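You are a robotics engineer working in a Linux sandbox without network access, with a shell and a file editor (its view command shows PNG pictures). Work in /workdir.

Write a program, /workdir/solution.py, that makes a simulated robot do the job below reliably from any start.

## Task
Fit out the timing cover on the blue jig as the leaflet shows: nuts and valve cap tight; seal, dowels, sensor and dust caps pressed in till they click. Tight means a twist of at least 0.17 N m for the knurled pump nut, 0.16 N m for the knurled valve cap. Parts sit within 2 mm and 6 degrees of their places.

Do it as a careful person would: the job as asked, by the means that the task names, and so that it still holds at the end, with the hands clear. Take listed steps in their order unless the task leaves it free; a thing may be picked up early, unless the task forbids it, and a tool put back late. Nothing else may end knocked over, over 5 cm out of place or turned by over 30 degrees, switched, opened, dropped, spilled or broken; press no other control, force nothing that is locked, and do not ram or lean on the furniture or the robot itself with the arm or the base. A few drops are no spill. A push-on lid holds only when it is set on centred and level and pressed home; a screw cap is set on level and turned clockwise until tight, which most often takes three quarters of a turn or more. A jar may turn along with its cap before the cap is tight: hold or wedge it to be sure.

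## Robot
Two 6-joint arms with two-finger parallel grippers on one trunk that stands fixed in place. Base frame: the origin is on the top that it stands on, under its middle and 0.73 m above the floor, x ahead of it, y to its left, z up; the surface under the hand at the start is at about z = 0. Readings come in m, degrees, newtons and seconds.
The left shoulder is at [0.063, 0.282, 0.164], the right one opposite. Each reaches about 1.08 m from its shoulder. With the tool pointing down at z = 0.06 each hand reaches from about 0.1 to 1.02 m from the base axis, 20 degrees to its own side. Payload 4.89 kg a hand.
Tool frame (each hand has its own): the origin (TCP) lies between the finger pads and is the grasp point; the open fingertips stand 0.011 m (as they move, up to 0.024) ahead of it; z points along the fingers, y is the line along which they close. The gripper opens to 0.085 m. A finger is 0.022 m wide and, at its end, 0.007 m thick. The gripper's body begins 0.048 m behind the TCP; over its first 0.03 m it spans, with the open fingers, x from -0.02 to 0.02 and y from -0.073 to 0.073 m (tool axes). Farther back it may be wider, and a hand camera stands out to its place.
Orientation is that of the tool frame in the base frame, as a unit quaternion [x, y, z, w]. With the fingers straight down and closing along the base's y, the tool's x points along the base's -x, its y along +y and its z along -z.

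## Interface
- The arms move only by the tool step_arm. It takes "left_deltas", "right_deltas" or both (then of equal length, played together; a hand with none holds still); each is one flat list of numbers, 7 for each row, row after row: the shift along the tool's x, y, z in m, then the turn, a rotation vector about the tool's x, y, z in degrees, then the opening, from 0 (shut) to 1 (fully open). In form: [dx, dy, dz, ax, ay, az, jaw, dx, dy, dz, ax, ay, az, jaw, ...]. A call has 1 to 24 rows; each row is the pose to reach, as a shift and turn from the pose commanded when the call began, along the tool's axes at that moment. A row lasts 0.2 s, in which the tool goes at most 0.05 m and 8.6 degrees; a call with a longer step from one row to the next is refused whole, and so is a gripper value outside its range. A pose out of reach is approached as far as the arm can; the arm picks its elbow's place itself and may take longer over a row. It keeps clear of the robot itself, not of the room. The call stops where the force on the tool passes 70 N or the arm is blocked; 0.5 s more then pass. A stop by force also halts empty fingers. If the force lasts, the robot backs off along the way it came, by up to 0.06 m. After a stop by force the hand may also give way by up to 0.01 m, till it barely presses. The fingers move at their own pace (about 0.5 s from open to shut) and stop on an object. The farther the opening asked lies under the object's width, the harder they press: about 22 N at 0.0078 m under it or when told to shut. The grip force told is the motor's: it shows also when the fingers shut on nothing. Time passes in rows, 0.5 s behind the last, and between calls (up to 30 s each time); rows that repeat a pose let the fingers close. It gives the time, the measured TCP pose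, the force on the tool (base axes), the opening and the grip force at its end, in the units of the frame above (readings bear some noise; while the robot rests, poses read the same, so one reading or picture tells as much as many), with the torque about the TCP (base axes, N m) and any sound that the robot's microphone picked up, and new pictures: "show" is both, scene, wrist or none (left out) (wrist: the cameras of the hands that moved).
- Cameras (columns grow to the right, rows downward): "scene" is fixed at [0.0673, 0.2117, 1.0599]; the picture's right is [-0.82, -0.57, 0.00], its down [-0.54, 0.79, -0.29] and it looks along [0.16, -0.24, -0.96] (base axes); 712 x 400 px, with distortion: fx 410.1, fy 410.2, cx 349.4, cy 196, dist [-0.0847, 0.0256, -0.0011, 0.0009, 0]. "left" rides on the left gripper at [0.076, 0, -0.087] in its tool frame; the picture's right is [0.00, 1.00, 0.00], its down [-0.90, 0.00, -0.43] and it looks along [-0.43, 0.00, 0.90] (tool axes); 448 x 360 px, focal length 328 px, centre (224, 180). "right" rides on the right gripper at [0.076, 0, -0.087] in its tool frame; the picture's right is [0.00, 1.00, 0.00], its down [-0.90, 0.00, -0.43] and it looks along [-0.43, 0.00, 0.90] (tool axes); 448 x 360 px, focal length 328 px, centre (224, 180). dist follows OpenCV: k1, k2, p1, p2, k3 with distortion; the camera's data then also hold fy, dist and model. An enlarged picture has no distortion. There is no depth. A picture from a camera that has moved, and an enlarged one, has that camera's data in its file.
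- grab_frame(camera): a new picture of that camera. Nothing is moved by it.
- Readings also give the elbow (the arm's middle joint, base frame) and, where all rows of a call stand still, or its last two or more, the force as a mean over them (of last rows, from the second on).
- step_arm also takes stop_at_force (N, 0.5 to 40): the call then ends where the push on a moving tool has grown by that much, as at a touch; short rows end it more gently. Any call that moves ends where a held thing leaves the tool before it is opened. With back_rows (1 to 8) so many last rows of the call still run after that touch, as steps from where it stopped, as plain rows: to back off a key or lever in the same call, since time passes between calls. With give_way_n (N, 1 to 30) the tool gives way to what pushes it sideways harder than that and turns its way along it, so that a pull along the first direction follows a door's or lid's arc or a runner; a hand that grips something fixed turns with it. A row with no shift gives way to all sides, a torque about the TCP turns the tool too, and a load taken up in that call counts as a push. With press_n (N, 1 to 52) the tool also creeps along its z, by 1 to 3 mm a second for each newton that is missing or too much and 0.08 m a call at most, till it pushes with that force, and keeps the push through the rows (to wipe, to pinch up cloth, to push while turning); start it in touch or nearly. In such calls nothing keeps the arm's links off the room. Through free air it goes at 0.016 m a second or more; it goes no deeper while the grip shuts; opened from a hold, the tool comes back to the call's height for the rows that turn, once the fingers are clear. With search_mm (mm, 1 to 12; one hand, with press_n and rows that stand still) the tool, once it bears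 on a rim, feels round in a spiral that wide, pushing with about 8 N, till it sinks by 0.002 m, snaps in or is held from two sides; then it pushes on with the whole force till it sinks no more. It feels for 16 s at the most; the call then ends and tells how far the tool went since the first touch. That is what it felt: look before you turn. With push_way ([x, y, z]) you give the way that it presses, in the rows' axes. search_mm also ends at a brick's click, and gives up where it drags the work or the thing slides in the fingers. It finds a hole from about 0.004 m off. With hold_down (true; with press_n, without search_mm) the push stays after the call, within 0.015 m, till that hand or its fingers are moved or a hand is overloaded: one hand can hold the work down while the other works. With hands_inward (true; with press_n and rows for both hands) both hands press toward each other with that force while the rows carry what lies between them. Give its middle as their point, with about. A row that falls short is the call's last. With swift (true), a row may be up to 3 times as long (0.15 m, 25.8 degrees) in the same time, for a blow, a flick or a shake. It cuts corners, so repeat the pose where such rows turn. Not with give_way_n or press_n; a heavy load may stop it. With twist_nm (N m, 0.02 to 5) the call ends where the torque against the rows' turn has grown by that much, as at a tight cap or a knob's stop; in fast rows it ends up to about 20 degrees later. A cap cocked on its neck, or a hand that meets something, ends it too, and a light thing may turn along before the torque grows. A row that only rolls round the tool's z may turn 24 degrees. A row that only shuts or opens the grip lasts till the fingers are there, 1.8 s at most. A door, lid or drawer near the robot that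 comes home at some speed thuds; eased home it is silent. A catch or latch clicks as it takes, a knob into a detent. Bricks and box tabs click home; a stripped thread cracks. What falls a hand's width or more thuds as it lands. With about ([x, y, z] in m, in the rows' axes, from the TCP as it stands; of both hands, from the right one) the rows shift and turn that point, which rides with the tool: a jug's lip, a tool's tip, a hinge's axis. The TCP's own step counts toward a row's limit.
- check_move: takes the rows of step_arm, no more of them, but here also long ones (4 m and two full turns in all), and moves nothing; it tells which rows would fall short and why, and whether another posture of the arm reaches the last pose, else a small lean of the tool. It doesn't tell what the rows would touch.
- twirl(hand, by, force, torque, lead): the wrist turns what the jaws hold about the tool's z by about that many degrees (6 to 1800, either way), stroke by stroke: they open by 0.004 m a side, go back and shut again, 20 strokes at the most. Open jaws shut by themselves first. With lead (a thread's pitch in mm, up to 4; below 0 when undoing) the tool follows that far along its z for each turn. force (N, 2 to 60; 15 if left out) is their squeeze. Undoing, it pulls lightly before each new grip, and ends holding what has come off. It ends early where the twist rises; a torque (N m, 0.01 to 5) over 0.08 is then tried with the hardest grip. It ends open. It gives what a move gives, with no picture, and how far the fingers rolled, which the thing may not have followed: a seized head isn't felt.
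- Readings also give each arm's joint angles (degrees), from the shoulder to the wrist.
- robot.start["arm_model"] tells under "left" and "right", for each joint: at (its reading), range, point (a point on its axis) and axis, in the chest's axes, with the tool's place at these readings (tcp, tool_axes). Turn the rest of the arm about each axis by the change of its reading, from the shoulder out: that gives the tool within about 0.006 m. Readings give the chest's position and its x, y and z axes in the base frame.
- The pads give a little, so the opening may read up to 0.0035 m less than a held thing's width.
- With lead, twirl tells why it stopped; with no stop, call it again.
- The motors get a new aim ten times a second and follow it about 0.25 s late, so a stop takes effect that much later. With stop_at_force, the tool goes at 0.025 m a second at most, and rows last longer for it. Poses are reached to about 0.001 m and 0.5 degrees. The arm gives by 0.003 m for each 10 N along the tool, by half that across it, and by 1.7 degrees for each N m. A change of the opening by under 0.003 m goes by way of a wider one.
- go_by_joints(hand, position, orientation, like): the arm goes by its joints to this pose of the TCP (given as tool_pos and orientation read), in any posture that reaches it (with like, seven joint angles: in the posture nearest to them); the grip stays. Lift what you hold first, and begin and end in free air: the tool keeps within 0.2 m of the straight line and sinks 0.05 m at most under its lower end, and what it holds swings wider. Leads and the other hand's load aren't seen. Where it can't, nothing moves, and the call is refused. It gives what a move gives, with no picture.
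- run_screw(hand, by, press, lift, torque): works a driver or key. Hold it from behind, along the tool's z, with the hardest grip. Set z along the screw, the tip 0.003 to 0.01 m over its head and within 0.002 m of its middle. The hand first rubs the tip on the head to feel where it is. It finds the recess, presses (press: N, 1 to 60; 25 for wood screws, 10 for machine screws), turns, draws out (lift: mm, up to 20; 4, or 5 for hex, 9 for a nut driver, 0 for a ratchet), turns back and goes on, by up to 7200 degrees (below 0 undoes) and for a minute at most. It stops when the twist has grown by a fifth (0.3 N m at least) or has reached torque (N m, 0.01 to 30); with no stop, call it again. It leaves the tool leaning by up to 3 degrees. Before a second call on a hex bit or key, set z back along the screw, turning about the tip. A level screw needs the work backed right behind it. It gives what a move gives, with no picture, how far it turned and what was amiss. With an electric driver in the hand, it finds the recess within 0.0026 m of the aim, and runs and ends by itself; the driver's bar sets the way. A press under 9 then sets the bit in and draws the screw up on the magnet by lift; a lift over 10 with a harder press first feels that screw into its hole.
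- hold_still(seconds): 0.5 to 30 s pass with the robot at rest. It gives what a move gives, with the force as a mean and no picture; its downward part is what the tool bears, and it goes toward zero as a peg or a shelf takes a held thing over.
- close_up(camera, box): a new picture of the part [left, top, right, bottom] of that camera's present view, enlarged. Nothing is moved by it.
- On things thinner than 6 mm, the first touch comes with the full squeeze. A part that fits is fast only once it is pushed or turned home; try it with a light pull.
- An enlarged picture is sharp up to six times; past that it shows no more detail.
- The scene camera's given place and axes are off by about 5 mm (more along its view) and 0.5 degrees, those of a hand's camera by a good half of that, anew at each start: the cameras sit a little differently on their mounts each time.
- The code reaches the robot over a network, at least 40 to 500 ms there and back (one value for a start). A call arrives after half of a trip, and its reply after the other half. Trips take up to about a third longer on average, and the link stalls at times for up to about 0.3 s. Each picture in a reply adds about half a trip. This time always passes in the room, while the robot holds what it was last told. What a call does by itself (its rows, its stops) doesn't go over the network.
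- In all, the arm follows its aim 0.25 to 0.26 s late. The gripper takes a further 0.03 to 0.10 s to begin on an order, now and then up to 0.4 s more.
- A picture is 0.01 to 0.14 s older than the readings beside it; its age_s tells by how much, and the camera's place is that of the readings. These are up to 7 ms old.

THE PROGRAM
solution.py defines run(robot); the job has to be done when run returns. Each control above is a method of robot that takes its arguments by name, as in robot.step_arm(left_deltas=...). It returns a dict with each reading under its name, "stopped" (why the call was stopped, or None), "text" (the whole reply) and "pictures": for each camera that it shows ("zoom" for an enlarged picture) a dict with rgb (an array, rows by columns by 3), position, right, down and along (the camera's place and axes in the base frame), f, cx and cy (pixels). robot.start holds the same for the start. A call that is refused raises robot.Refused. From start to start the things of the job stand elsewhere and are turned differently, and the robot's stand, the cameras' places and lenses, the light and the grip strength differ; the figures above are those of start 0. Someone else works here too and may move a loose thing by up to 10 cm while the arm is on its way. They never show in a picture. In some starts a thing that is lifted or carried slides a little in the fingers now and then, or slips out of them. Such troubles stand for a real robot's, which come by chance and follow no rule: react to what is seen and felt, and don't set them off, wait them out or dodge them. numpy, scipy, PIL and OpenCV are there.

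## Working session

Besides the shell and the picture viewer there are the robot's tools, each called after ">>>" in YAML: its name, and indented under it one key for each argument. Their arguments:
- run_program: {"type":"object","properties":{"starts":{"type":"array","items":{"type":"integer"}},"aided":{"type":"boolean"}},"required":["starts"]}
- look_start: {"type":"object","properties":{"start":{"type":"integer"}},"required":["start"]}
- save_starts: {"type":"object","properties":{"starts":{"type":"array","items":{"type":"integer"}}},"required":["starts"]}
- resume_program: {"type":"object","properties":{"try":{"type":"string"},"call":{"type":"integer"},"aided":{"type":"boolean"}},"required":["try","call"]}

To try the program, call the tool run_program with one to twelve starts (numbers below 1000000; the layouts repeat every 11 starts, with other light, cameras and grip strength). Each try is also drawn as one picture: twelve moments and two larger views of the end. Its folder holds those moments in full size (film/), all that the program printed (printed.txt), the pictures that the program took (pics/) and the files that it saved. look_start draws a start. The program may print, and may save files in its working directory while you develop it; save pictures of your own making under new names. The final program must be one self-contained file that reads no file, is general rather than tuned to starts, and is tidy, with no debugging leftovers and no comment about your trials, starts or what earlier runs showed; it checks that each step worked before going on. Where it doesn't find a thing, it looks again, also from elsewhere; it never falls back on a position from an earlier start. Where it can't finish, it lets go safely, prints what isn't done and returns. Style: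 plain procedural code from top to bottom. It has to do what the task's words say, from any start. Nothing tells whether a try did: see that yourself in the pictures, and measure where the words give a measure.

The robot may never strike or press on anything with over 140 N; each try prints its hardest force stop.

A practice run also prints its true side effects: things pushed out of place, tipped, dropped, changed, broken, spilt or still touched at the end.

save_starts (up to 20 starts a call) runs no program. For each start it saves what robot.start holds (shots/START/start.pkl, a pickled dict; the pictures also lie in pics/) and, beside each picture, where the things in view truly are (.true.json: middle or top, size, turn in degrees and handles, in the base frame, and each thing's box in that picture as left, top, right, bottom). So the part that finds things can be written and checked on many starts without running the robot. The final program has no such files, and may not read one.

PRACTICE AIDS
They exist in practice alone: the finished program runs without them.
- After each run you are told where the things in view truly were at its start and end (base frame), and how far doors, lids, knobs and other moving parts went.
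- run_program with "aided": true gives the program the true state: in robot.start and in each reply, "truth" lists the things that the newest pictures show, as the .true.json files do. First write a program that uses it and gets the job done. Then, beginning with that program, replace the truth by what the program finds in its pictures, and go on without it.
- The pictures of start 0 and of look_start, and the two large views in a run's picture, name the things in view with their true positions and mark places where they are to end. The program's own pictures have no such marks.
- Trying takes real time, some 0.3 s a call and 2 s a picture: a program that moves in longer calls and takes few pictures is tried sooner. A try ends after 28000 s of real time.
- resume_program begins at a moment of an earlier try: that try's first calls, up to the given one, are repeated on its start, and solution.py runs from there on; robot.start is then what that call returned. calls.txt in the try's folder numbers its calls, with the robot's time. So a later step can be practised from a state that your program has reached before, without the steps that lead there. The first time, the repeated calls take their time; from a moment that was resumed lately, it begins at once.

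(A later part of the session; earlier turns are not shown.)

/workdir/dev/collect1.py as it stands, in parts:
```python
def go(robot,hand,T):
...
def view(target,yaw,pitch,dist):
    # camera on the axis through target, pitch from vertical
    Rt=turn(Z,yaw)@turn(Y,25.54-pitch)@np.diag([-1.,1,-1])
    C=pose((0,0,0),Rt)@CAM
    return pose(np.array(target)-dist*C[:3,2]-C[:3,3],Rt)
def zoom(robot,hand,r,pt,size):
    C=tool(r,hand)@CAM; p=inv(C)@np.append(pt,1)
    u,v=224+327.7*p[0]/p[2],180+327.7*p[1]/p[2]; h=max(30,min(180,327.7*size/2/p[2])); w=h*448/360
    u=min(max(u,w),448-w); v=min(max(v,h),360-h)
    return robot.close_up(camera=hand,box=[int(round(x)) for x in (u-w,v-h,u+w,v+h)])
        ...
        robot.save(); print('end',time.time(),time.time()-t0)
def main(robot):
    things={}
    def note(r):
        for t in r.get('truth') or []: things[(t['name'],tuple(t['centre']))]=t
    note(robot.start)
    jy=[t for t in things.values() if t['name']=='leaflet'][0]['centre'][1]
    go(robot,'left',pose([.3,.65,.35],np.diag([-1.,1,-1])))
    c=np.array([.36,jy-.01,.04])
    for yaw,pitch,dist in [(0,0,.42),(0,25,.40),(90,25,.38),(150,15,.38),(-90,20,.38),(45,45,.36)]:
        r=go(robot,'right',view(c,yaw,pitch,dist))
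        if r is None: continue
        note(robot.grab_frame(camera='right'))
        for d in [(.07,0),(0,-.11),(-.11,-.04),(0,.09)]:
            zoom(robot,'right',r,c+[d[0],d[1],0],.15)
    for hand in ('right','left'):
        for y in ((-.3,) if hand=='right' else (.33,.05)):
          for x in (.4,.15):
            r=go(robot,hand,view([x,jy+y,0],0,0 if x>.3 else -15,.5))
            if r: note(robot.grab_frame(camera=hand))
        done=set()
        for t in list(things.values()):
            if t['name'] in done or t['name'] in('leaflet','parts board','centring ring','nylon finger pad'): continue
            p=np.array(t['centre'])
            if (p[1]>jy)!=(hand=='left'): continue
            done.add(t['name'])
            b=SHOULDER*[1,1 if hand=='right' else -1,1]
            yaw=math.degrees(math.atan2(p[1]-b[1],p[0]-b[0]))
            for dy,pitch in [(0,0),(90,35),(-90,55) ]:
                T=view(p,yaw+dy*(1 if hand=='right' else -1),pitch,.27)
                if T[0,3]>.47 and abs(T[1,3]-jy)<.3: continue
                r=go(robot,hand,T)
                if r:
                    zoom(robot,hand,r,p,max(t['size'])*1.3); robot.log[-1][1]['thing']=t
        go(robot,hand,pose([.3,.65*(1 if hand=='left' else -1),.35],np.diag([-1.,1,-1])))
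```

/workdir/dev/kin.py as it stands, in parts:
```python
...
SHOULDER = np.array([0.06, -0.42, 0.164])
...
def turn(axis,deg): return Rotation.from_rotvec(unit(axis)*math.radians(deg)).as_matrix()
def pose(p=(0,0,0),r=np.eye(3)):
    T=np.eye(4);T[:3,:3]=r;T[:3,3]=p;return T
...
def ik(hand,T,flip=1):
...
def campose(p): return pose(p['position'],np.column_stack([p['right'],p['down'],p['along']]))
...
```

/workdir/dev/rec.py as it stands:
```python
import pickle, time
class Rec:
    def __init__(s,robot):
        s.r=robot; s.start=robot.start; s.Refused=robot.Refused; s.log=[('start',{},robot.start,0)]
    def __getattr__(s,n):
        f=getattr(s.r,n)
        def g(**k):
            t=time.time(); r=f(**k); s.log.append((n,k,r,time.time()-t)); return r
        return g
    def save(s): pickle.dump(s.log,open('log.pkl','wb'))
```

```bash
cd /workdir; cat > dev/util.py <<'EOF'
import cv2,numpy as np,pickle
np.set_printoptions(precision=4,suppress=True,linewidth=170)
def sheet(ims,cols,path,scale=1,labels=None):
    out=[]
    for i,im in enumerate(ims):
        im=np.ascontiguousarray(im[:,:,::-1]) if im.ndim==3 else cv2.cvtColor(im,cv2.COLOR_GRAY2BGR)
        if scale!=1: im=cv2.resize(im,None,fx=scale,fy=scale,interpolation=cv2.INTER_AREA if scale<1 else cv2.INTER_CUBIC)
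        if labels: cv2.putText(im,str(labels[i]),(3,13),0,.42,(0,255,0),1,cv2.LINE_AA)
        out.append(im)
    while len(out)%cols: out.append(np.zeros_like(out[0]))
    cv2.imwrite(path,np.vstack([np.hstack(out[k:k+cols]) for k in range(0,len(out),cols)]))
def load(run): return pickle.load(open(f'/workdir/runs/{run}/log.pkl','rb'))
EOF
python3 -c "
import sys; sys.path.insert(0,'dev')
from util import *
import collections
L=load('003_start17')
d=collections.defaultdict(list)
for n,k,r,t in L: d[n].append(t)
print({n:(len(v),np.mean(v)) for n,v in d.items()})
P=[(i,list(r['pictures'].values())[0]['rgb']) for i,(n,k,r,t) in enumerate(L) if n=='grab_frame']
sheet([p[1] for p in P],4,'pics/a.png',labels=[p[0] for p in P])
P=[(i,list(r['pictures'].values())[0]['rgb']) for i,(n,k,r,t) in enumerate(L) if 'thing' in k]
sheet([p[1] for p in P],6,'pics/b.png',.7,labels=[p[0] for p in P])
for i in (2,3,4,5,6,7): print(L[i][0],L[i][1].get('position'),L[i][2]['t'] if 't' in L[i][2] else None,L[i][2].get('right_tool_pos'),L[i][2].get('right_orientation'),[(p['position'],p['right'],p['along']) for p in L[i][2]['pictures'].values()])
"
```

```text
{'start': (1, np.float64(0.0)), 'go_by_joints': (51, np.float64(3.434240135492063)), 'hold_still': (51, np.float64(1.3196345030092727)), 'grab_frame': (12, np.float64(1.226657470067342)), 'close_up': (60, np.float64(1.1495392759641012))}
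hold_still None 2.6 [0.4741, 0.0235, 0.2986] [-0.001, 1.0, 0.0, 0.0] []
go_by_joints [0.39162010203971426, -0.02, 0.3486978337257941] 4.1 [0.3916, -0.0196, 0.348] [0.0, 0.976, -0.001, -0.219] []
hold_still None 5.3 [0.3916, -0.0199, 0.3483] [0.0, 0.975, -0.001, -0.221] []
grab_frame None None None None [(array([ 0.36  , -0.0206,  0.4596]), array([-0.0002,  1.    , -0.0015]), array([-0.0013, -0.0015, -1.    ]))]
close_up None None None None [(array([ 0.36  , -0.0206,  0.4596]), array([-0.0002,  1.    , -0.0015]), array([-0.0013, -0.0015, -1.    ]))]
close_up None None None None [(array([ 0.36  , -0.0206,  0.4596]), array([-0.0002,  1.    , -0.0014]), array([-0.0012, -0.0014, -1.    ]))]
```

View /workdir/pics/a.png

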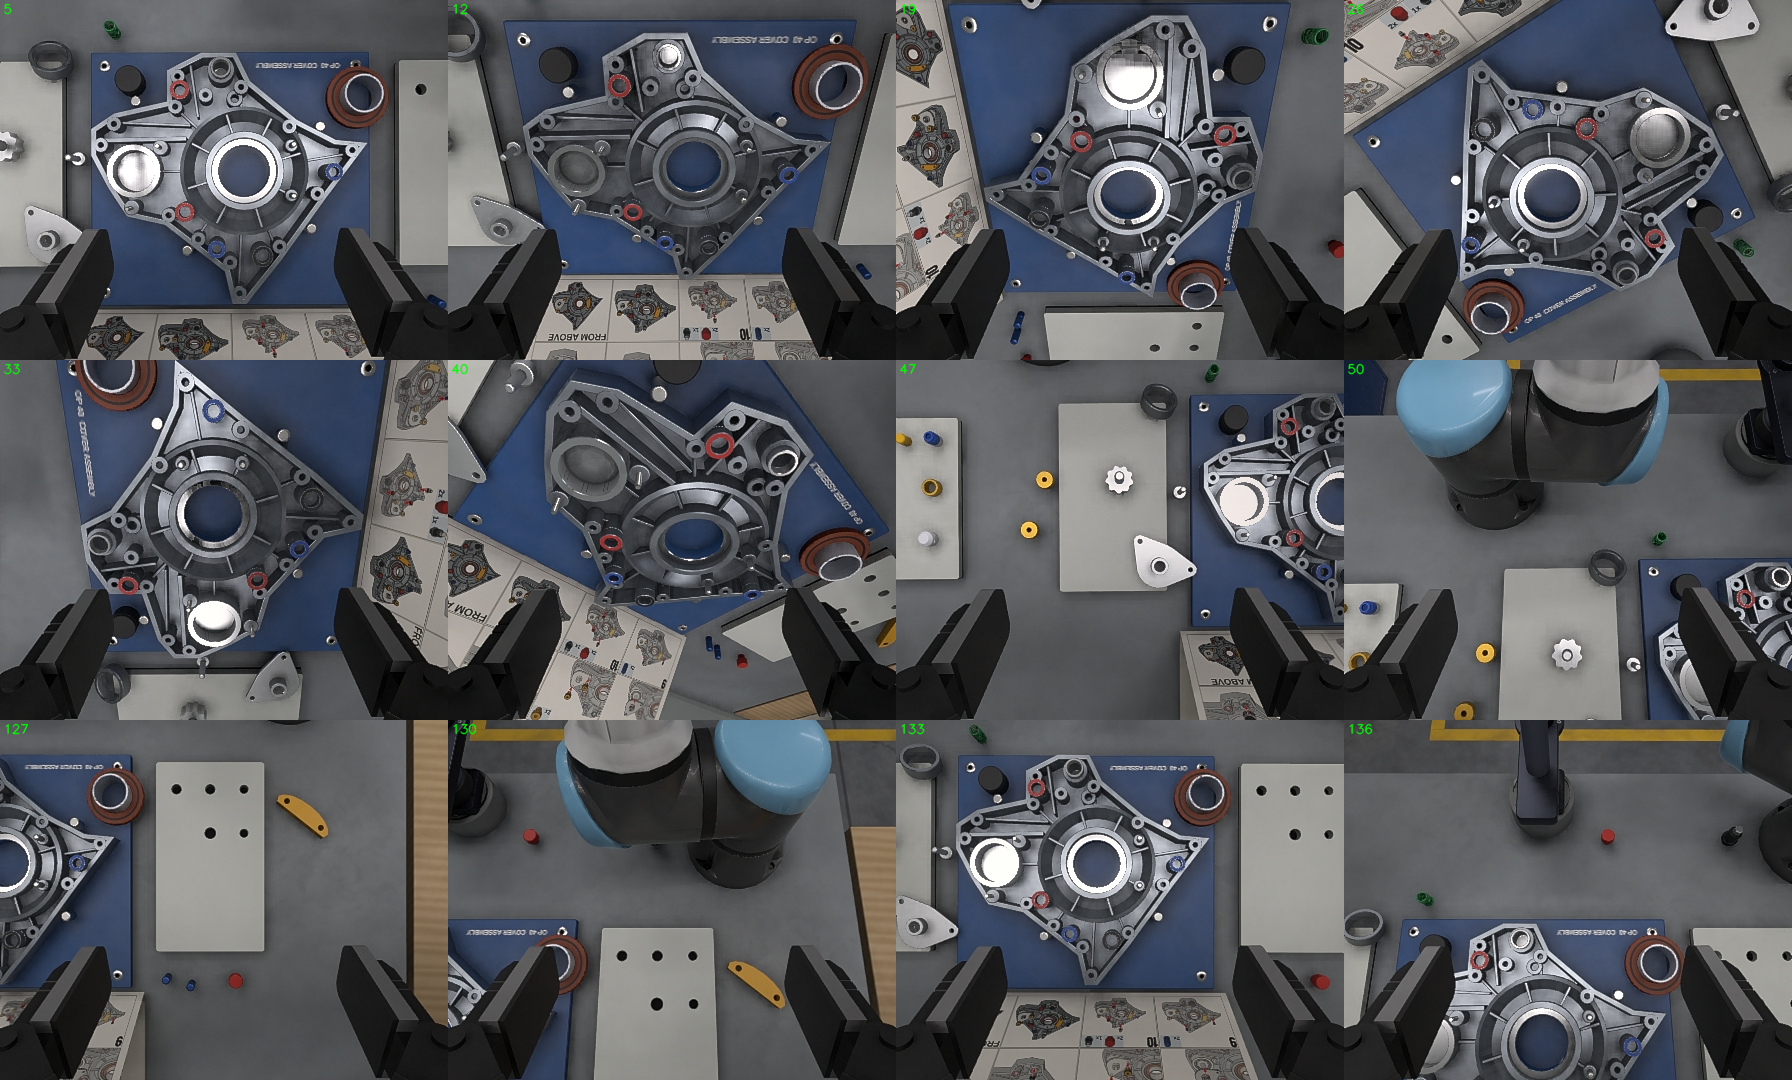

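View /workdir/pics/b.png

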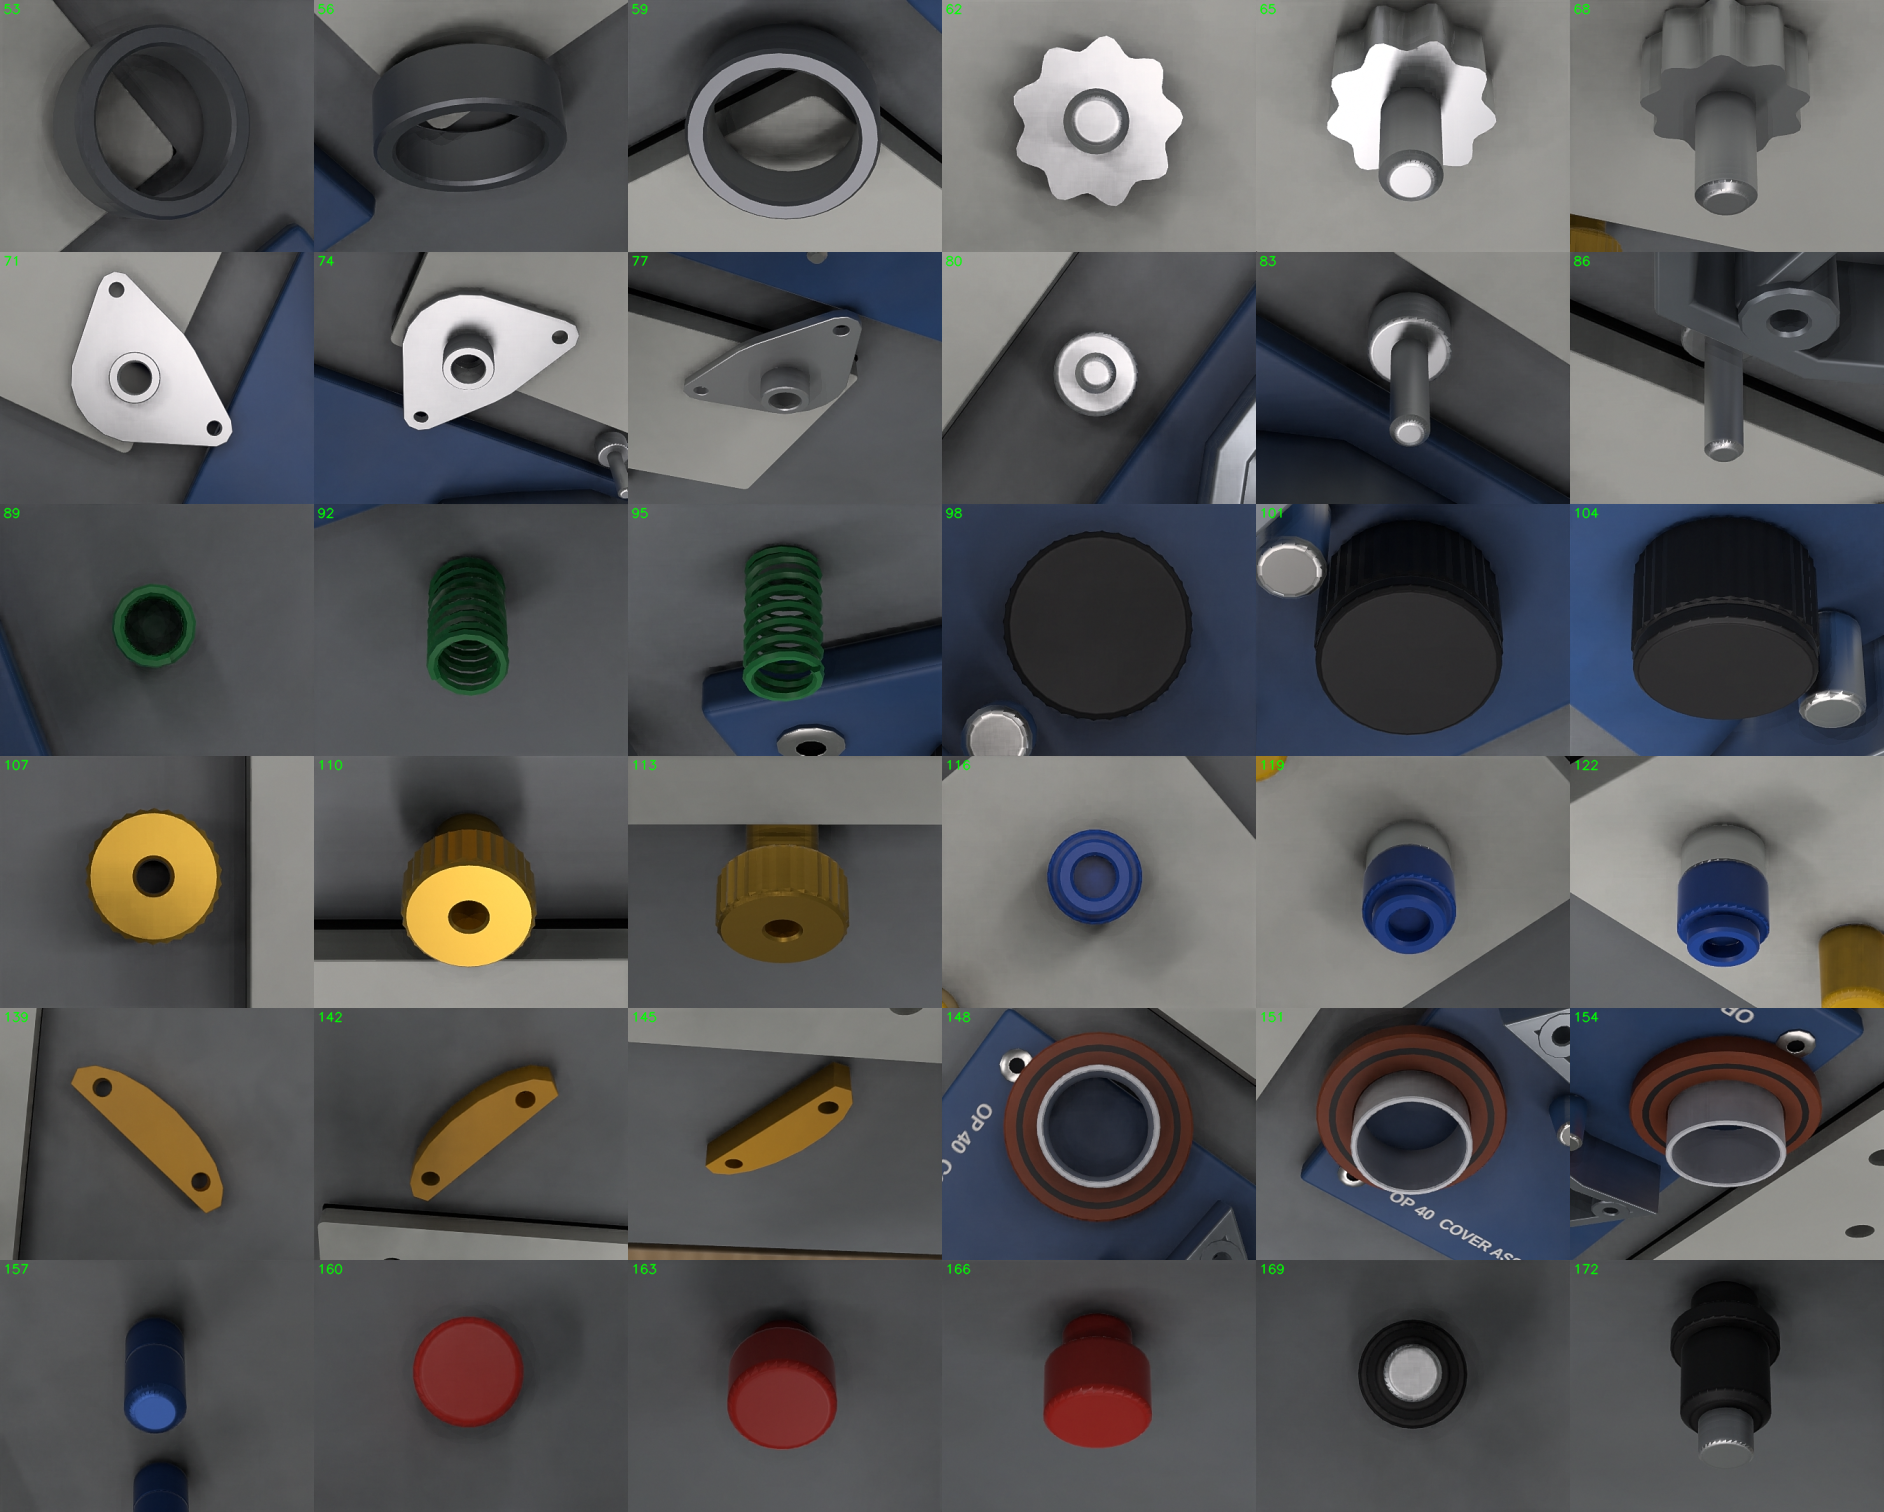

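```bash
cd /workdir; cat >> dev/util.py <<'EOF'
from kin import *
def pic(e):
    p=list(e[2]['pictures'].values())[0]
    return dict(rgb=p['rgb'],C=campose(p),f=p['f'],c=np.array([p['cx'],p['cy']]),hand=e[1].get('camera'))
def se3(v): return pose(v[:3],Rotation.from_rotvec(v[3:6]).as_matrix())
def proj(v,P,H=np.eye(4),fs=1):
    C=v['C']@H; q=(P-C[:3,3])@C[:3,:3]
    return q[...,:2]/q[...,2:]*v['f']*fs+v['c']-.5
def ortho(v,o,ex,ey,w,h,H=np.eye(4)):
    j,i=np.meshgrid(np.arange(w)-w//2,np.arange(h)-h//2)
    uv=proj(v,np.array(o)+j[...,None]*np.array(ex)+i[...,None]*np.array(ey),H).astype(np.float32)
    return cv2.remap(v['rgb'],uv[...,0],uv[...,1],cv2.INTER_CUBIC)
EOF
cat > dev/ba0.py <<'EOF'
from util import *
from scipy.optimize import least_squares
import sys
def calib(V):
    sift=cv2.SIFT_create(contrastThreshold=.02)
    K=[sift.detectAndCompute(cv2.cvtColor(v['rgb'],cv2.COLOR_RGB2GRAY),None) for v in V]
    M=[]
    for a in range(len(V)):
        for b in range(a):
            if np.linalg.norm(V[a]['C'][:3,3]-V[b]['C'][:3,3])<.03: continue
            m=[x for x,y in cv2.BFMatcher().knnMatch(K[a][1],K[b][1],k=2) if x.distance<.7*y.distance]
            if len(m)<5: continue
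            ua=np.array([K[a][0][x.queryIdx].pt for x in m])-.25;ub=np.array([K[b][0][x.trainIdx].pt for x in m])-.25
            ray=lambda v,u: np.c_[(u+.5-v['c'])/v['f'],np.ones(len(u))]
            M.append((a,b,ray(V[a],ua),ray(V[b],ub)))
    def res(x):
        H=se3(x);o=[]
        for a,b,ra,rb in M:
            A=V[a]['C']@H;B=V[b]['C']@H
            n=np.cross(ra@A[:3,:3].T,rb@B[:3,:3].T);n/=np.linalg.norm(n,axis=1)[:,None]
            o.append(n@(A[:3,3]-B[:3,3])*1000)
        return np.r_[np.concatenate(o),x[:3]/.003*.3,x[3:]/.005*.3]
    x=np.zeros(6)
    for s in (3,1,.3): x=least_squares(res,x,loss='cauchy',f_scale=s,x_scale=.001).x
    r=res(x); print(x*1000,len(r),np.median(abs(r)))
    return x
if __name__=='__main__':
    L=load('003_start17')
    V=[pic(e) for e in L[1:48] if e[0] in('grab_frame','close_up')]
    x=calib(V); np.save('he17.npy',x)
    im=ortho(V[0],[.36,-.01,.045],[0,-.00025,0],[-.00025,0,0],1440,1320,se3(x))
    for v in V[1:5]:
        o=ortho(v,[.36,-.01,.045],[0,-.00025,0],[-.00025,0,0],1440,1320,se3(x)); m=cv2.erode((o.sum(2)>0).astype(np.uint8),np.ones((9,9)))>0; im[m]=o[m]
    sheet([im],1,'/workdir/pics/a.png')
    L=load('003_start9')
    V=[pic(e) for e in L[1:48] if e[0] in('grab_frame','close_up')]
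    x=calib(V); np.save('he9.npy',x)
EOF
cd dev; time python3 ba0.py
```

```text
[ -0.0604   1.5894 375.6855 103.1448 122.6937  28.9792] 5052 3.7777573766171555
[ -1.1515   0.4211 378.6286  -4.4472  14.292   -8.6868] 5697 4.321252200072994
real	0m13.525s
user	0m22.850s
sys	0m0.827s
```

View /workdir/pics/a.png

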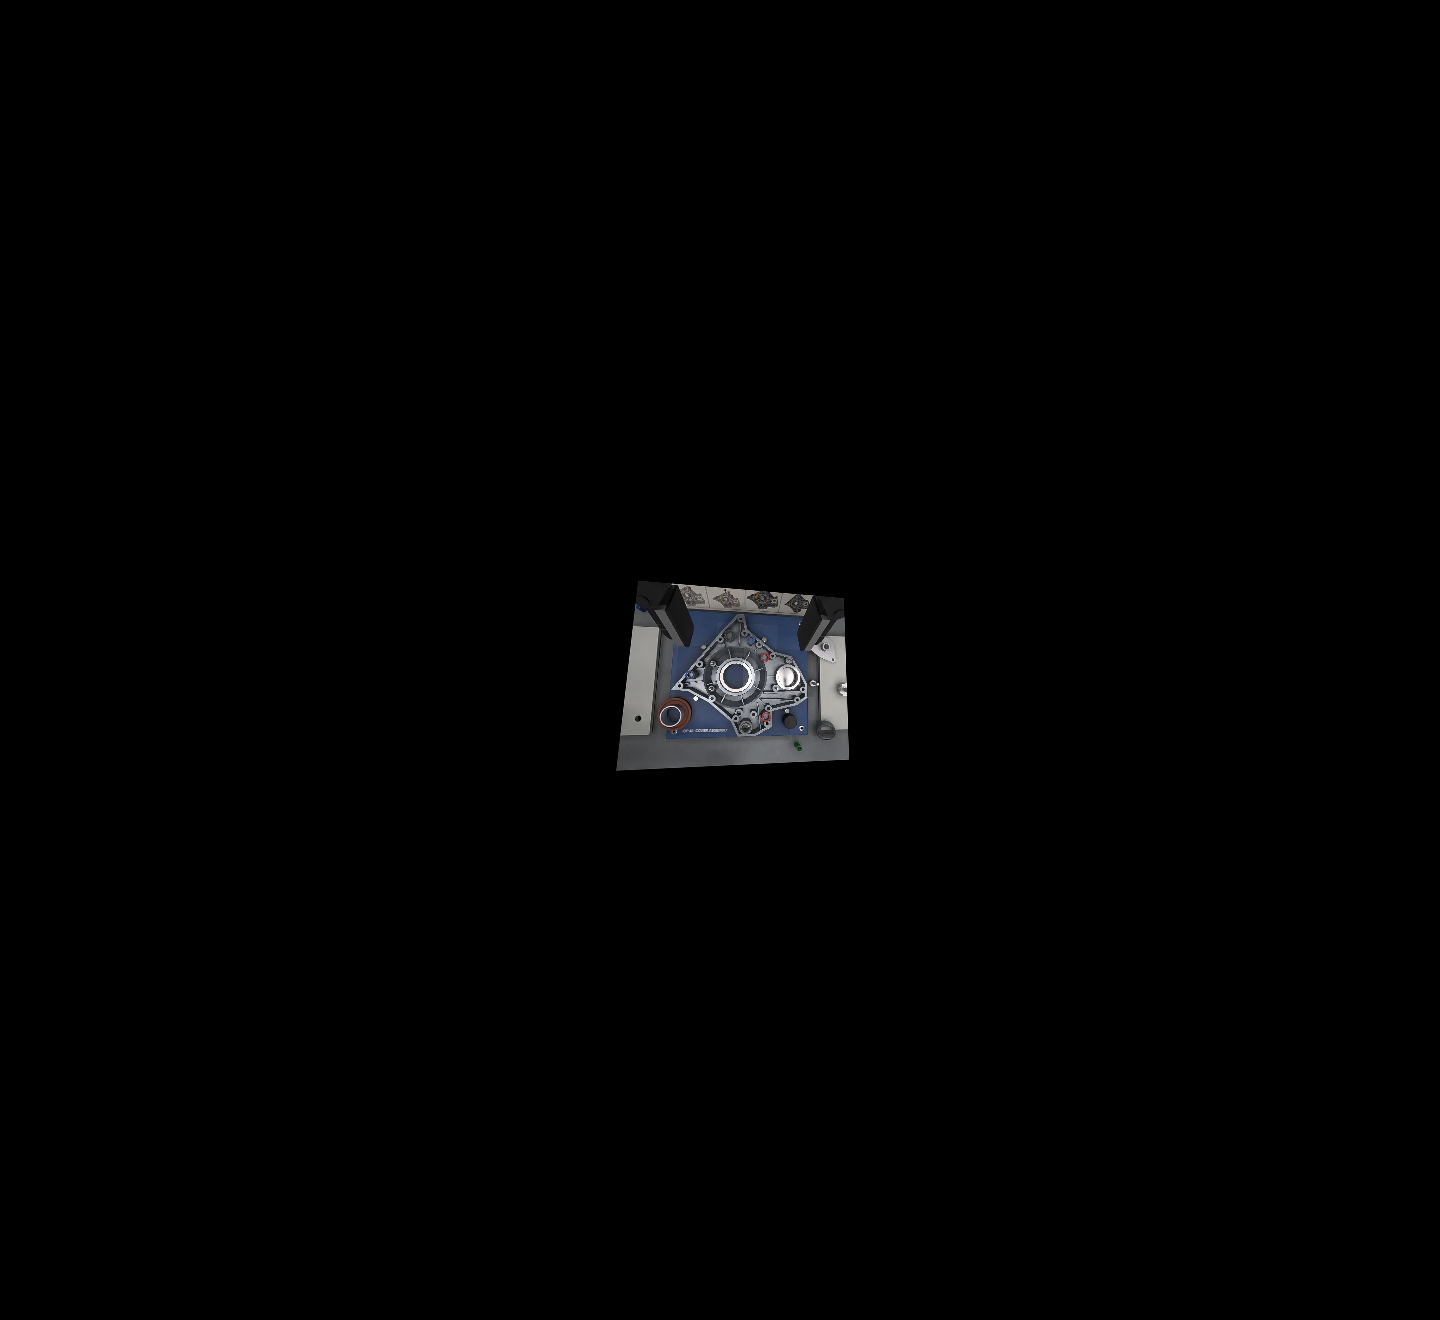

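```bash
cd /workdir/dev; python3 - <<'EOF'
s=open('ba0.py').read()
s=s.replace("o.append(n@(A[:3,3]-B[:3,3])*1000)","o.append(n@(A[:3,3]-B[:3,3])*1000/(1-x[2]/.4))")
s=s.replace("return np.r_[np.concatenate(o),","return np.r_[np.concatenate(o)[keep],")
s=s.replace("    x=np.zeros(6)\n    for s in (3,1,.3): x=least_squares(res,x,loss='cauchy',f_scale=s,x_scale=.001).x","    x=np.zeros(6)\n    for s in (3,1,.3,.2):\n        keep=slice(None); keep=abs(res(x)[:-6])<4*s\n        x=least_squares(res,x,loss='cauchy',f_scale=s,x_scale=.001,bounds=(-.02,.02)).x")
s=s.replace("L[1:48]","L[1:51]")
open('ba0.py','w').write(s)
EOF
python3 ba0.py
```

```text
[ 0.383   1.1849 -2.2203 -0.062   1.7916  4.1923] 1128 0.21792021504943854
[ 0.164   0.1869 -2.8504  1.9791  0.9972 -3.9056] 1102 0.2254788694063361
```

View /workdir/pics/a.png

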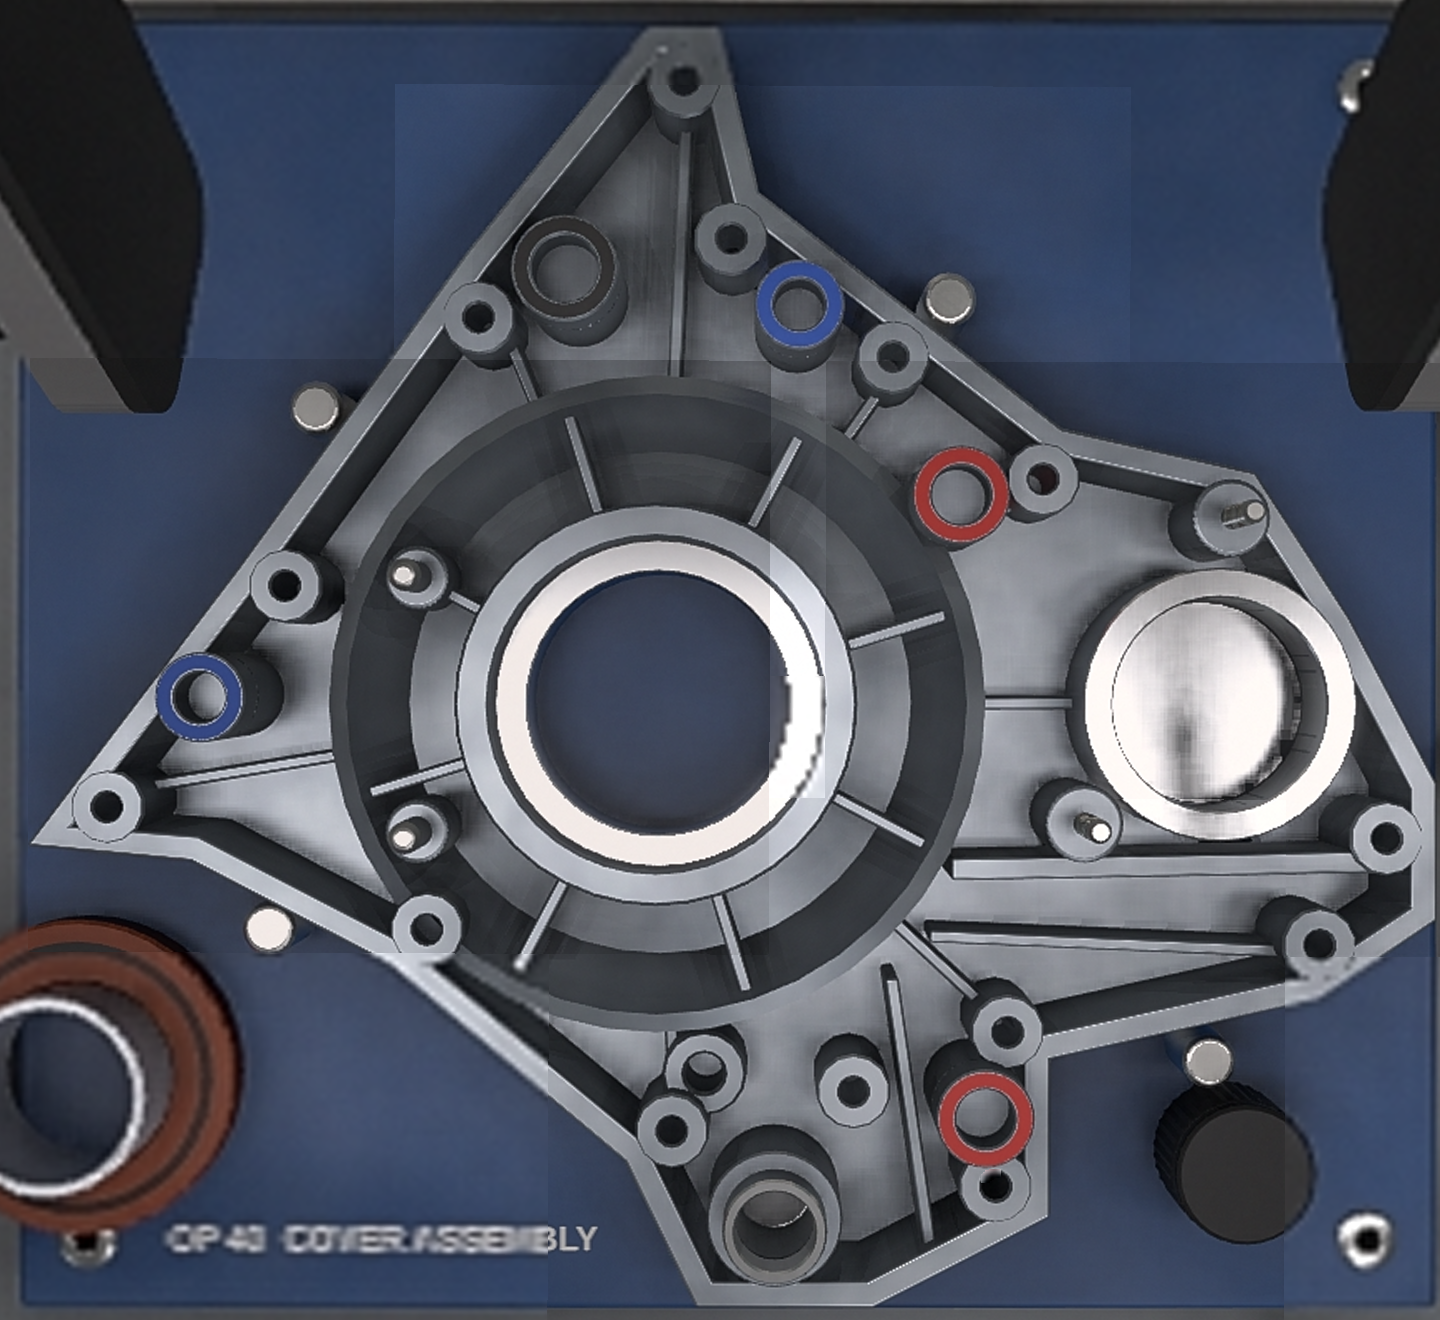

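```bash
cd /workdir/dev; cat > ba1.py <<'EOF'
from util import *
from scipy.optimize import least_squares
from scipy.ndimage import gaussian_filter1d
F={'bore_o':(656,704,200),'bore_i':(656,704,169),'ledge':(660,703,132),'pump_o':(1220,705,135),'pump_i':(1220,705,108),'sensor_o':(564,267,52),'sensor_i':(564,267,35),
'dowA_o':(799,304,43),'dowA_i':(799,304,27),'dowB_o':(199,697,43),'dowB_i':(199,697,27),'dustA_o':(962,495,48),'dustA_i':(962,495,32),'dustB_o':(986,1119,48),'dustB_i':(986,1119,32),
'valve_o':(775,1232,53),'valve_i':(775,1232,41),'valve_b':(773,1216,66),'studA':(1254,511,10),'studB':(1099,832,10),'sbA':(1230,517,37),'sbB':(1084,823,37),'pinA':(402,574,8),'pinB':(402,838,8),'pbA':(417,578,30),'pbB':(417,829,30),
'x1':(702,1073,37),'x2':(852,1092,35),'j1':(315,408,21),'j2':(950,298,21),'j3':(268,930,21),'j4':(1208,1062,21),'dish':(657,704,327)}
for i,p in enumerate([(683,78),(730,238),(893,355),(1043,479),(1386,837),(1320,945),(1007,1032),(996,1187),(671,1130),(426,929),(106,806),(284,585),(478,316)]):
    F[f'b{i}_o']=(*p,35);F[f'b{i}_i']=(*p,15)
L=load('003_start17'); V=[pic(e) for e in L[1:51] if e[0] in('grab_frame','close_up')]
he=np.load('he17.npy'); C0=(V[0]['C']@se3(he))[:3,3]
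for v in V: v['g']=cv2.GaussianBlur(np.log(v['rgb'].astype(np.float32)+20),(0,0),.7); v['s']=0
L=load('003_start9'); V2=[pic(e) for e in L[1:51] if e[0] in('grab_frame','close_up')]
for v in V2: v['g']=cv2.GaussianBlur(np.log(v['rgb'].astype(np.float32)+20),(0,0),.7); v['s']=1
for v in V+V2: v['g']=cv2.GaussianBlur(v['rgb'].astype(np.float32)/100,(0,0),.7)
a=np.linspace(0,2*np.pi,32,endpoint=False); U=np.c_[np.cos(a),np.sin(a),0*a]; TT=np.c_[-np.sin(a),np.cos(a),0*a]
def samp(g,uv): 
    uv=uv.astype(np.float32); return cv2.remap(g,uv[...,0],uv[...,1],cv2.INTER_LINEAR,borderMode=cv2.BORDER_CONSTANT,borderValue=(np.nan,)*3)
def prof(v,c,H,reach,fs=1):
    P=c[:3]+c[3]*U; uv=proj(v,P,H,fs); t=proj(v,P+TT*1e-5,H,fs)-uv; n=np.c_[t[:,1],-t[:,0]]; n/=np.linalg.norm(n,axis=1)[:,None]
    s=np.arange(-reach-.5,reach+.6,.5); p=samp(v['g'],uv[:,None]+s[None,:,None]*n[:,None])
    return uv,n,s[1:-1],np.nan_to_num(np.linalg.norm(p[:,2:]-p[:,:-2],axis=2))
C={}
for k,(u,w,r) in F.items():
    p=np.array([.36-(w-660)*.00025,-.01-(u-720)*.00025,.045]); best=[]
    for z in np.arange(.025,.085,.0005):
        s=(C0[2]-z)/(C0[2]-.045); c=np.r_[C0+(p-C0)*s,r*.00025*s]
        best.append((sum(np.minimum(prof(v,c,se3(he),.5)[3].max(1),.3).sum() for v in V if v['f']>400),tuple(c)))
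    C[k]=np.array(max(best)[1])
names=list(C); x=np.r_[he,np.load('he9.npy'),0,0,0,.1,0,0,np.concatenate([C[k] for k in names])]
def unpack(x,s):
    c=x[18:].reshape(-1,4).copy()
    if s: c[:,:3]=(c[:,:3]-[.35,0,0])@turn(Z,np.degrees(x[17])).T+[.35,0,0]+x[14:17]
    return se3(x[6*s:6*s+6]),1+x[12+s],c
for it,reach in enumerate((3,2.5,2,1.5,1.5,1.5)):
    obs=[]
    for v in V+V2:
        H,fs,cs=unpack(x,v['s']); o=[]
        for ci,c in enumerate(cs):
            uv,n,s,g=prof(v,c,H,reach,fs); j=g.argmax(1); ok=(j>0)&(j<len(s)-1)&(g.max(1)>.06)
            for i in np.nonzero(ok)[0]:
                l,m,r=g[i,j[i]-1:j[i]+2]; d=s[j[i]]+.25*(l-r)/(l-2*m+r-1e-9); o.append((ci,i,*(uv[i]+d*n[i]),*n[i]))
        obs.append(np.array(o).reshape(-1,6))
    def res(x):
        out=[];up=[unpack(x,0),unpack(x,1)]
        for v,o in zip(V+V2,obs):
            H,fs,cs=up[v['s']]; c=cs[o[:,0].astype(int)]; P=c[:,:3]+c[:,3:]*U[o[:,1].astype(int)]
            out.append(((proj(v,P,H,fs)-o[:,2:4])*o[:,4:]).sum(1))
        return np.concatenate(out)
    r=res(x); J=np.array([(res(x+1e-6*e)-r)/1e-6 for e in np.eye(len(x))],np.float32).T
    dx=np.zeros(len(x))
    for _ in range(4):
        w=1/(1+((r+J@dx)/.5)**2); dx=-np.linalg.solve((J.T*w)@J+np.eye(len(x))*1e3,(J.T*w)@r)
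    x+=dx; print(len(r),np.median(abs(res(x))),x[:18]*1000)
cs=unpack(x,0)[2]; print(cs[0])
for k,c in zip(names,cs): print(k,np.round((c-[*cs[0,:2],0,0])*1000,2))
np.save('ba1.npy',x)
EOF
time python3 ba1.py
```

```text
46551 0.3753251722393739 [ 0.4911  1.323  -2.7928  0.4869  1.4557  4.6805 -0.4304  0.0583 -1.7454  1.9415  2.5481 -3.3538  0.1372 -1.1378  0.2123 99.4688 -0.0903  2.0457]
49206 0.33807229020779905 [ 0.4989  1.478  -2.864   0.8429  1.4258  4.6875 -0.5849  0.057  -1.4228  1.9657  2.9388 -3.1059 -0.0941 -1.5375  0.28   99.3705 -0.099   2.1735]
48675 0.3208831860127991 [ 0.51    1.5821 -2.7616  1.0628  1.3917  4.6508 -0.5925  0.1367 -1.3148  2.1301  2.9609 -3.0546 -0.4998 -1.9045  0.2934 99.3613 -0.0891  2.0923]
47237 0.29141869308768437 [ 0.5282  1.659  -2.6913  1.2169  1.3417  4.6205 -0.6027  0.2185 -1.3361  2.3034  2.976  -3.085  -0.8735 -1.9839  0.2953 99.3583 -0.0943  2.1378]
47059 0.28864242156034636 [ 0.5313  1.6578 -2.6792  1.2099  1.3322  4.627  -0.5986  0.2343 -1.3327  2.3311  2.9636 -3.1301 -0.9101 -2.0167  0.2947 99.3554 -0.0845  2.1853]
46945 0.2872532555508438 [ 0.5191  1.6719 -2.6719  1.2373  1.3616  4.6251 -0.5942  0.259  -1.3239  2.3856  2.9513 -3.1573 -0.922  -2.0502  0.2941 99.3544 -0.0787  2.1933]
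[0.3489 0.0063 0.0422 0.05  ]
bore_o [ 0.    0.   42.19 49.97]
bore_i [-0.37  0.34 41.99 42.54]
ledge [ 0.03 -0.07 31.45 34.27]
pump_o [  -0.13 -142.02   43.33   33.97]
pump_i [   0.04 -142.01   43.4    27.31]
sensor_o [108.13  22.    51.32  12.35]
sensor_i [108.37  22.11  50.76   8.95]
dowA_o [ 98.98 -36.05  50.65  11.11]
dowA_i [ 98.97 -36.01  50.59   6.29]
dowB_o [  2.06 112.16  50.4   11.14]
dowB_i [  2.   112.09  50.45   6.24]
dustA_o [ 52.   -76.14  50.84  12.01]
dustA_i [ 51.95 -76.02  50.77   7.41]
dustB_o [-102.22  -81.93   51.06   11.94]
dustB_i [-102.2   -81.92   50.93    7.47]
valve_o [-129.78  -29.82   51.05   12.72]
valve_i [-130.06  -29.92   51.34   10.34]
valve_b [-130.28  -29.87   41.22   16.79]
studA [  46.9  -145.04   63.43    1.96]
studB [ -30.03 -107.99   63.41    2.  ]
sbA [  47.22 -145.24   42.41    9.56]
sbB [ -30.48 -107.84   43.02    9.28]
pinA [31.64 59.92 58.53  2.34]
pinB [-31.86  60.17  59.06   2.01]
pbA [31.84 59.93 42.2   7.28]
pbB [-32.34  60.06  42.39   7.38]
x1 [-95.08 -11.92  34.11   9.93]
x2 [-98.1  -49.99  40.6    8.71]
j1 [75.66 87.81 34.42  5.52]
j2 [104.03 -75.13  33.9    5.97]
j3 [-58.27 100.01  33.53   5.67]
j4 [ -92.43 -141.93   33.36    5.77]
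dish [-0.02 -0.01 36.16 83.89]
b0_o [158.16  -7.03  39.56   9.14]
b0_i [157.89  -7.19  40.     3.6 ]
b1_o [118.07 -19.01  40.43   8.78]
b1_i [117.92 -19.17  39.91   3.7 ]
b2_o [ 88.21 -60.07  39.37   9.  ]
b2_i [ 87.7  -60.15  40.31   3.72]
b3_o [ 56.98 -98.05  40.67   8.69]
b3_i [ 56.94 -98.06  40.8    4.07]
b4_o [ -34.09 -184.91   40.82    8.68]
b4_i [ -34.14 -185.01   40.89    4.06]
b5_o [ -61.22 -168.08   40.8     8.78]
b5_i [ -61.1  -167.96   40.92    4.06]
b6_o [-83.08 -88.96  40.6    8.67]
b6_i [-83.1  -88.97  40.75   4.07]
b7_o [-122.22  -85.84   40.8     8.71]
b7_i [-122.15  -85.94   40.78    4.03]
b8_o [-108.12   -3.91   40.53    8.76]
b8_i [-108.1    -3.92   40.65    4.05]
b9_o [-56.96  58.05  40.48   8.72]
b9_i [-56.99  58.07  40.49   4.12]
b10_o [-25.57 139.27  40.42   8.88]
b10_i [-25.92 139.12  40.39   4.04]
b11_o [30.1  94.07 40.37  8.77]
b11_i [30.09 94.03 40.46  4.05]
b12_o [98.28 45.1  39.32  9.1 ]
b12_i [97.89 44.84 39.98  3.63]
real	0m38.044s
user	0m42.128s
sys	0m2.479s
```

```bash
cd /workdir; python3 - <<'EOF'
s=open('dev/collect1.py').read()
i=s.index('def main(robot):')
s=s[:i]+'''def main(robot):
    things={}
    def note(r):
        for t in r.get('truth') or []: things[(t['name'],tuple(t['centre']))]=t
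    note(robot.start)
    jy=-.11 if abs(robot.start['left_tool_pos'][1]-.8)>.1 else .49
    D=np.diag([-1.,1,-1])
    go(robot,'right',pose([.3,-.65,.35],D))
    for hand in ('left','right'):
        sg=1 if hand=='right' else -1
        if hand=='right' and jy>0: break
        c=np.array([.36,jy-.01,.04])
        for yaw,pitch,dist in [(0,0,.42),(90,25,.25),(150,15,.38),(-60,20,.25)]:
            r=go(robot,hand,view(c,yaw*sg,pitch,dist))
            if r: note(robot.grab_frame(camera=hand))
        for y in (-.33*sg,-.05*sg) if jy<0 else (-.3,.33):
          for x in (.4,.15):
            r=go(robot,hand,view([x,jy+y,0],0,0 if x>.3 else -15,.5))
            if r: note(robot.grab_frame(camera=hand))
        for t in list(things.values()):
            if t['name'] in('leaflet','parts board'): continue
            p=np.array(t['centre'])
            if abs(p[1]-jy)>.5 or (jy<0 and (p[1]>jy)!=(hand=='left')): continue
            b=SHOULDER*[1,sg,1]
            yaw=math.degrees(math.atan2(p[1]-b[1],p[0]-b[0]))
            if np.linalg.norm((p-b)[:2])<.25: continue
            for pitch in (10,40,72) if t['tilt']>60 or 'guide' in t['name'] or 'flange' in t['name'] else (10,72):
              for dy in (0,45,-45,90,-90):
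                T=view(p,yaw+dy,pitch,.2)
                q=ik(hand,T)
                if T[0,3]>.49 and abs(T[1,3]-jy)<.3 or q is None or q[2]>2.4 or abs(q[4]-1.57)>.9: continue
                w=T[:3,3]-.24*T[:3,2]
                if w[0]>.52 or w[0]<.12 or T[0,3]<.12: continue
                U=T.copy();U[2,3]=max(U[2,3],.22)
                r=go(robot,hand,U)
                if r:
                    d=T[:3,:3].T@(T-U)[:3,3]
                    rows=[[*(d*k/4),0,0,0,1] for k in (1,2,3,4,4,4)]
                    r=robot.step_arm(**{hand+'_deltas':np.ravel(rows).tolist()})
                    zoom(robot,hand,r,p,max(t['size'])*1.3); robot.log[-1][1]['thing']=t
                    r=robot.step_arm(**{hand+'_deltas':np.ravel([[*(-d*k/4),0,0,0,1] for k in (1,2,3,4)]).tolist()})
                    break
        go(robot,hand,pose([.3,-.65*sg,.35],D))
'''
open('dev/collect2.py','w').write(s)
EOF
cat dev/kin.py dev/rec.py dev/collect2.py > solution.py; (sleep 100; top -bn1 | head -15 > /tmp/top.txt) > /dev/null 2>&1 &
```

```text
(no output)
```

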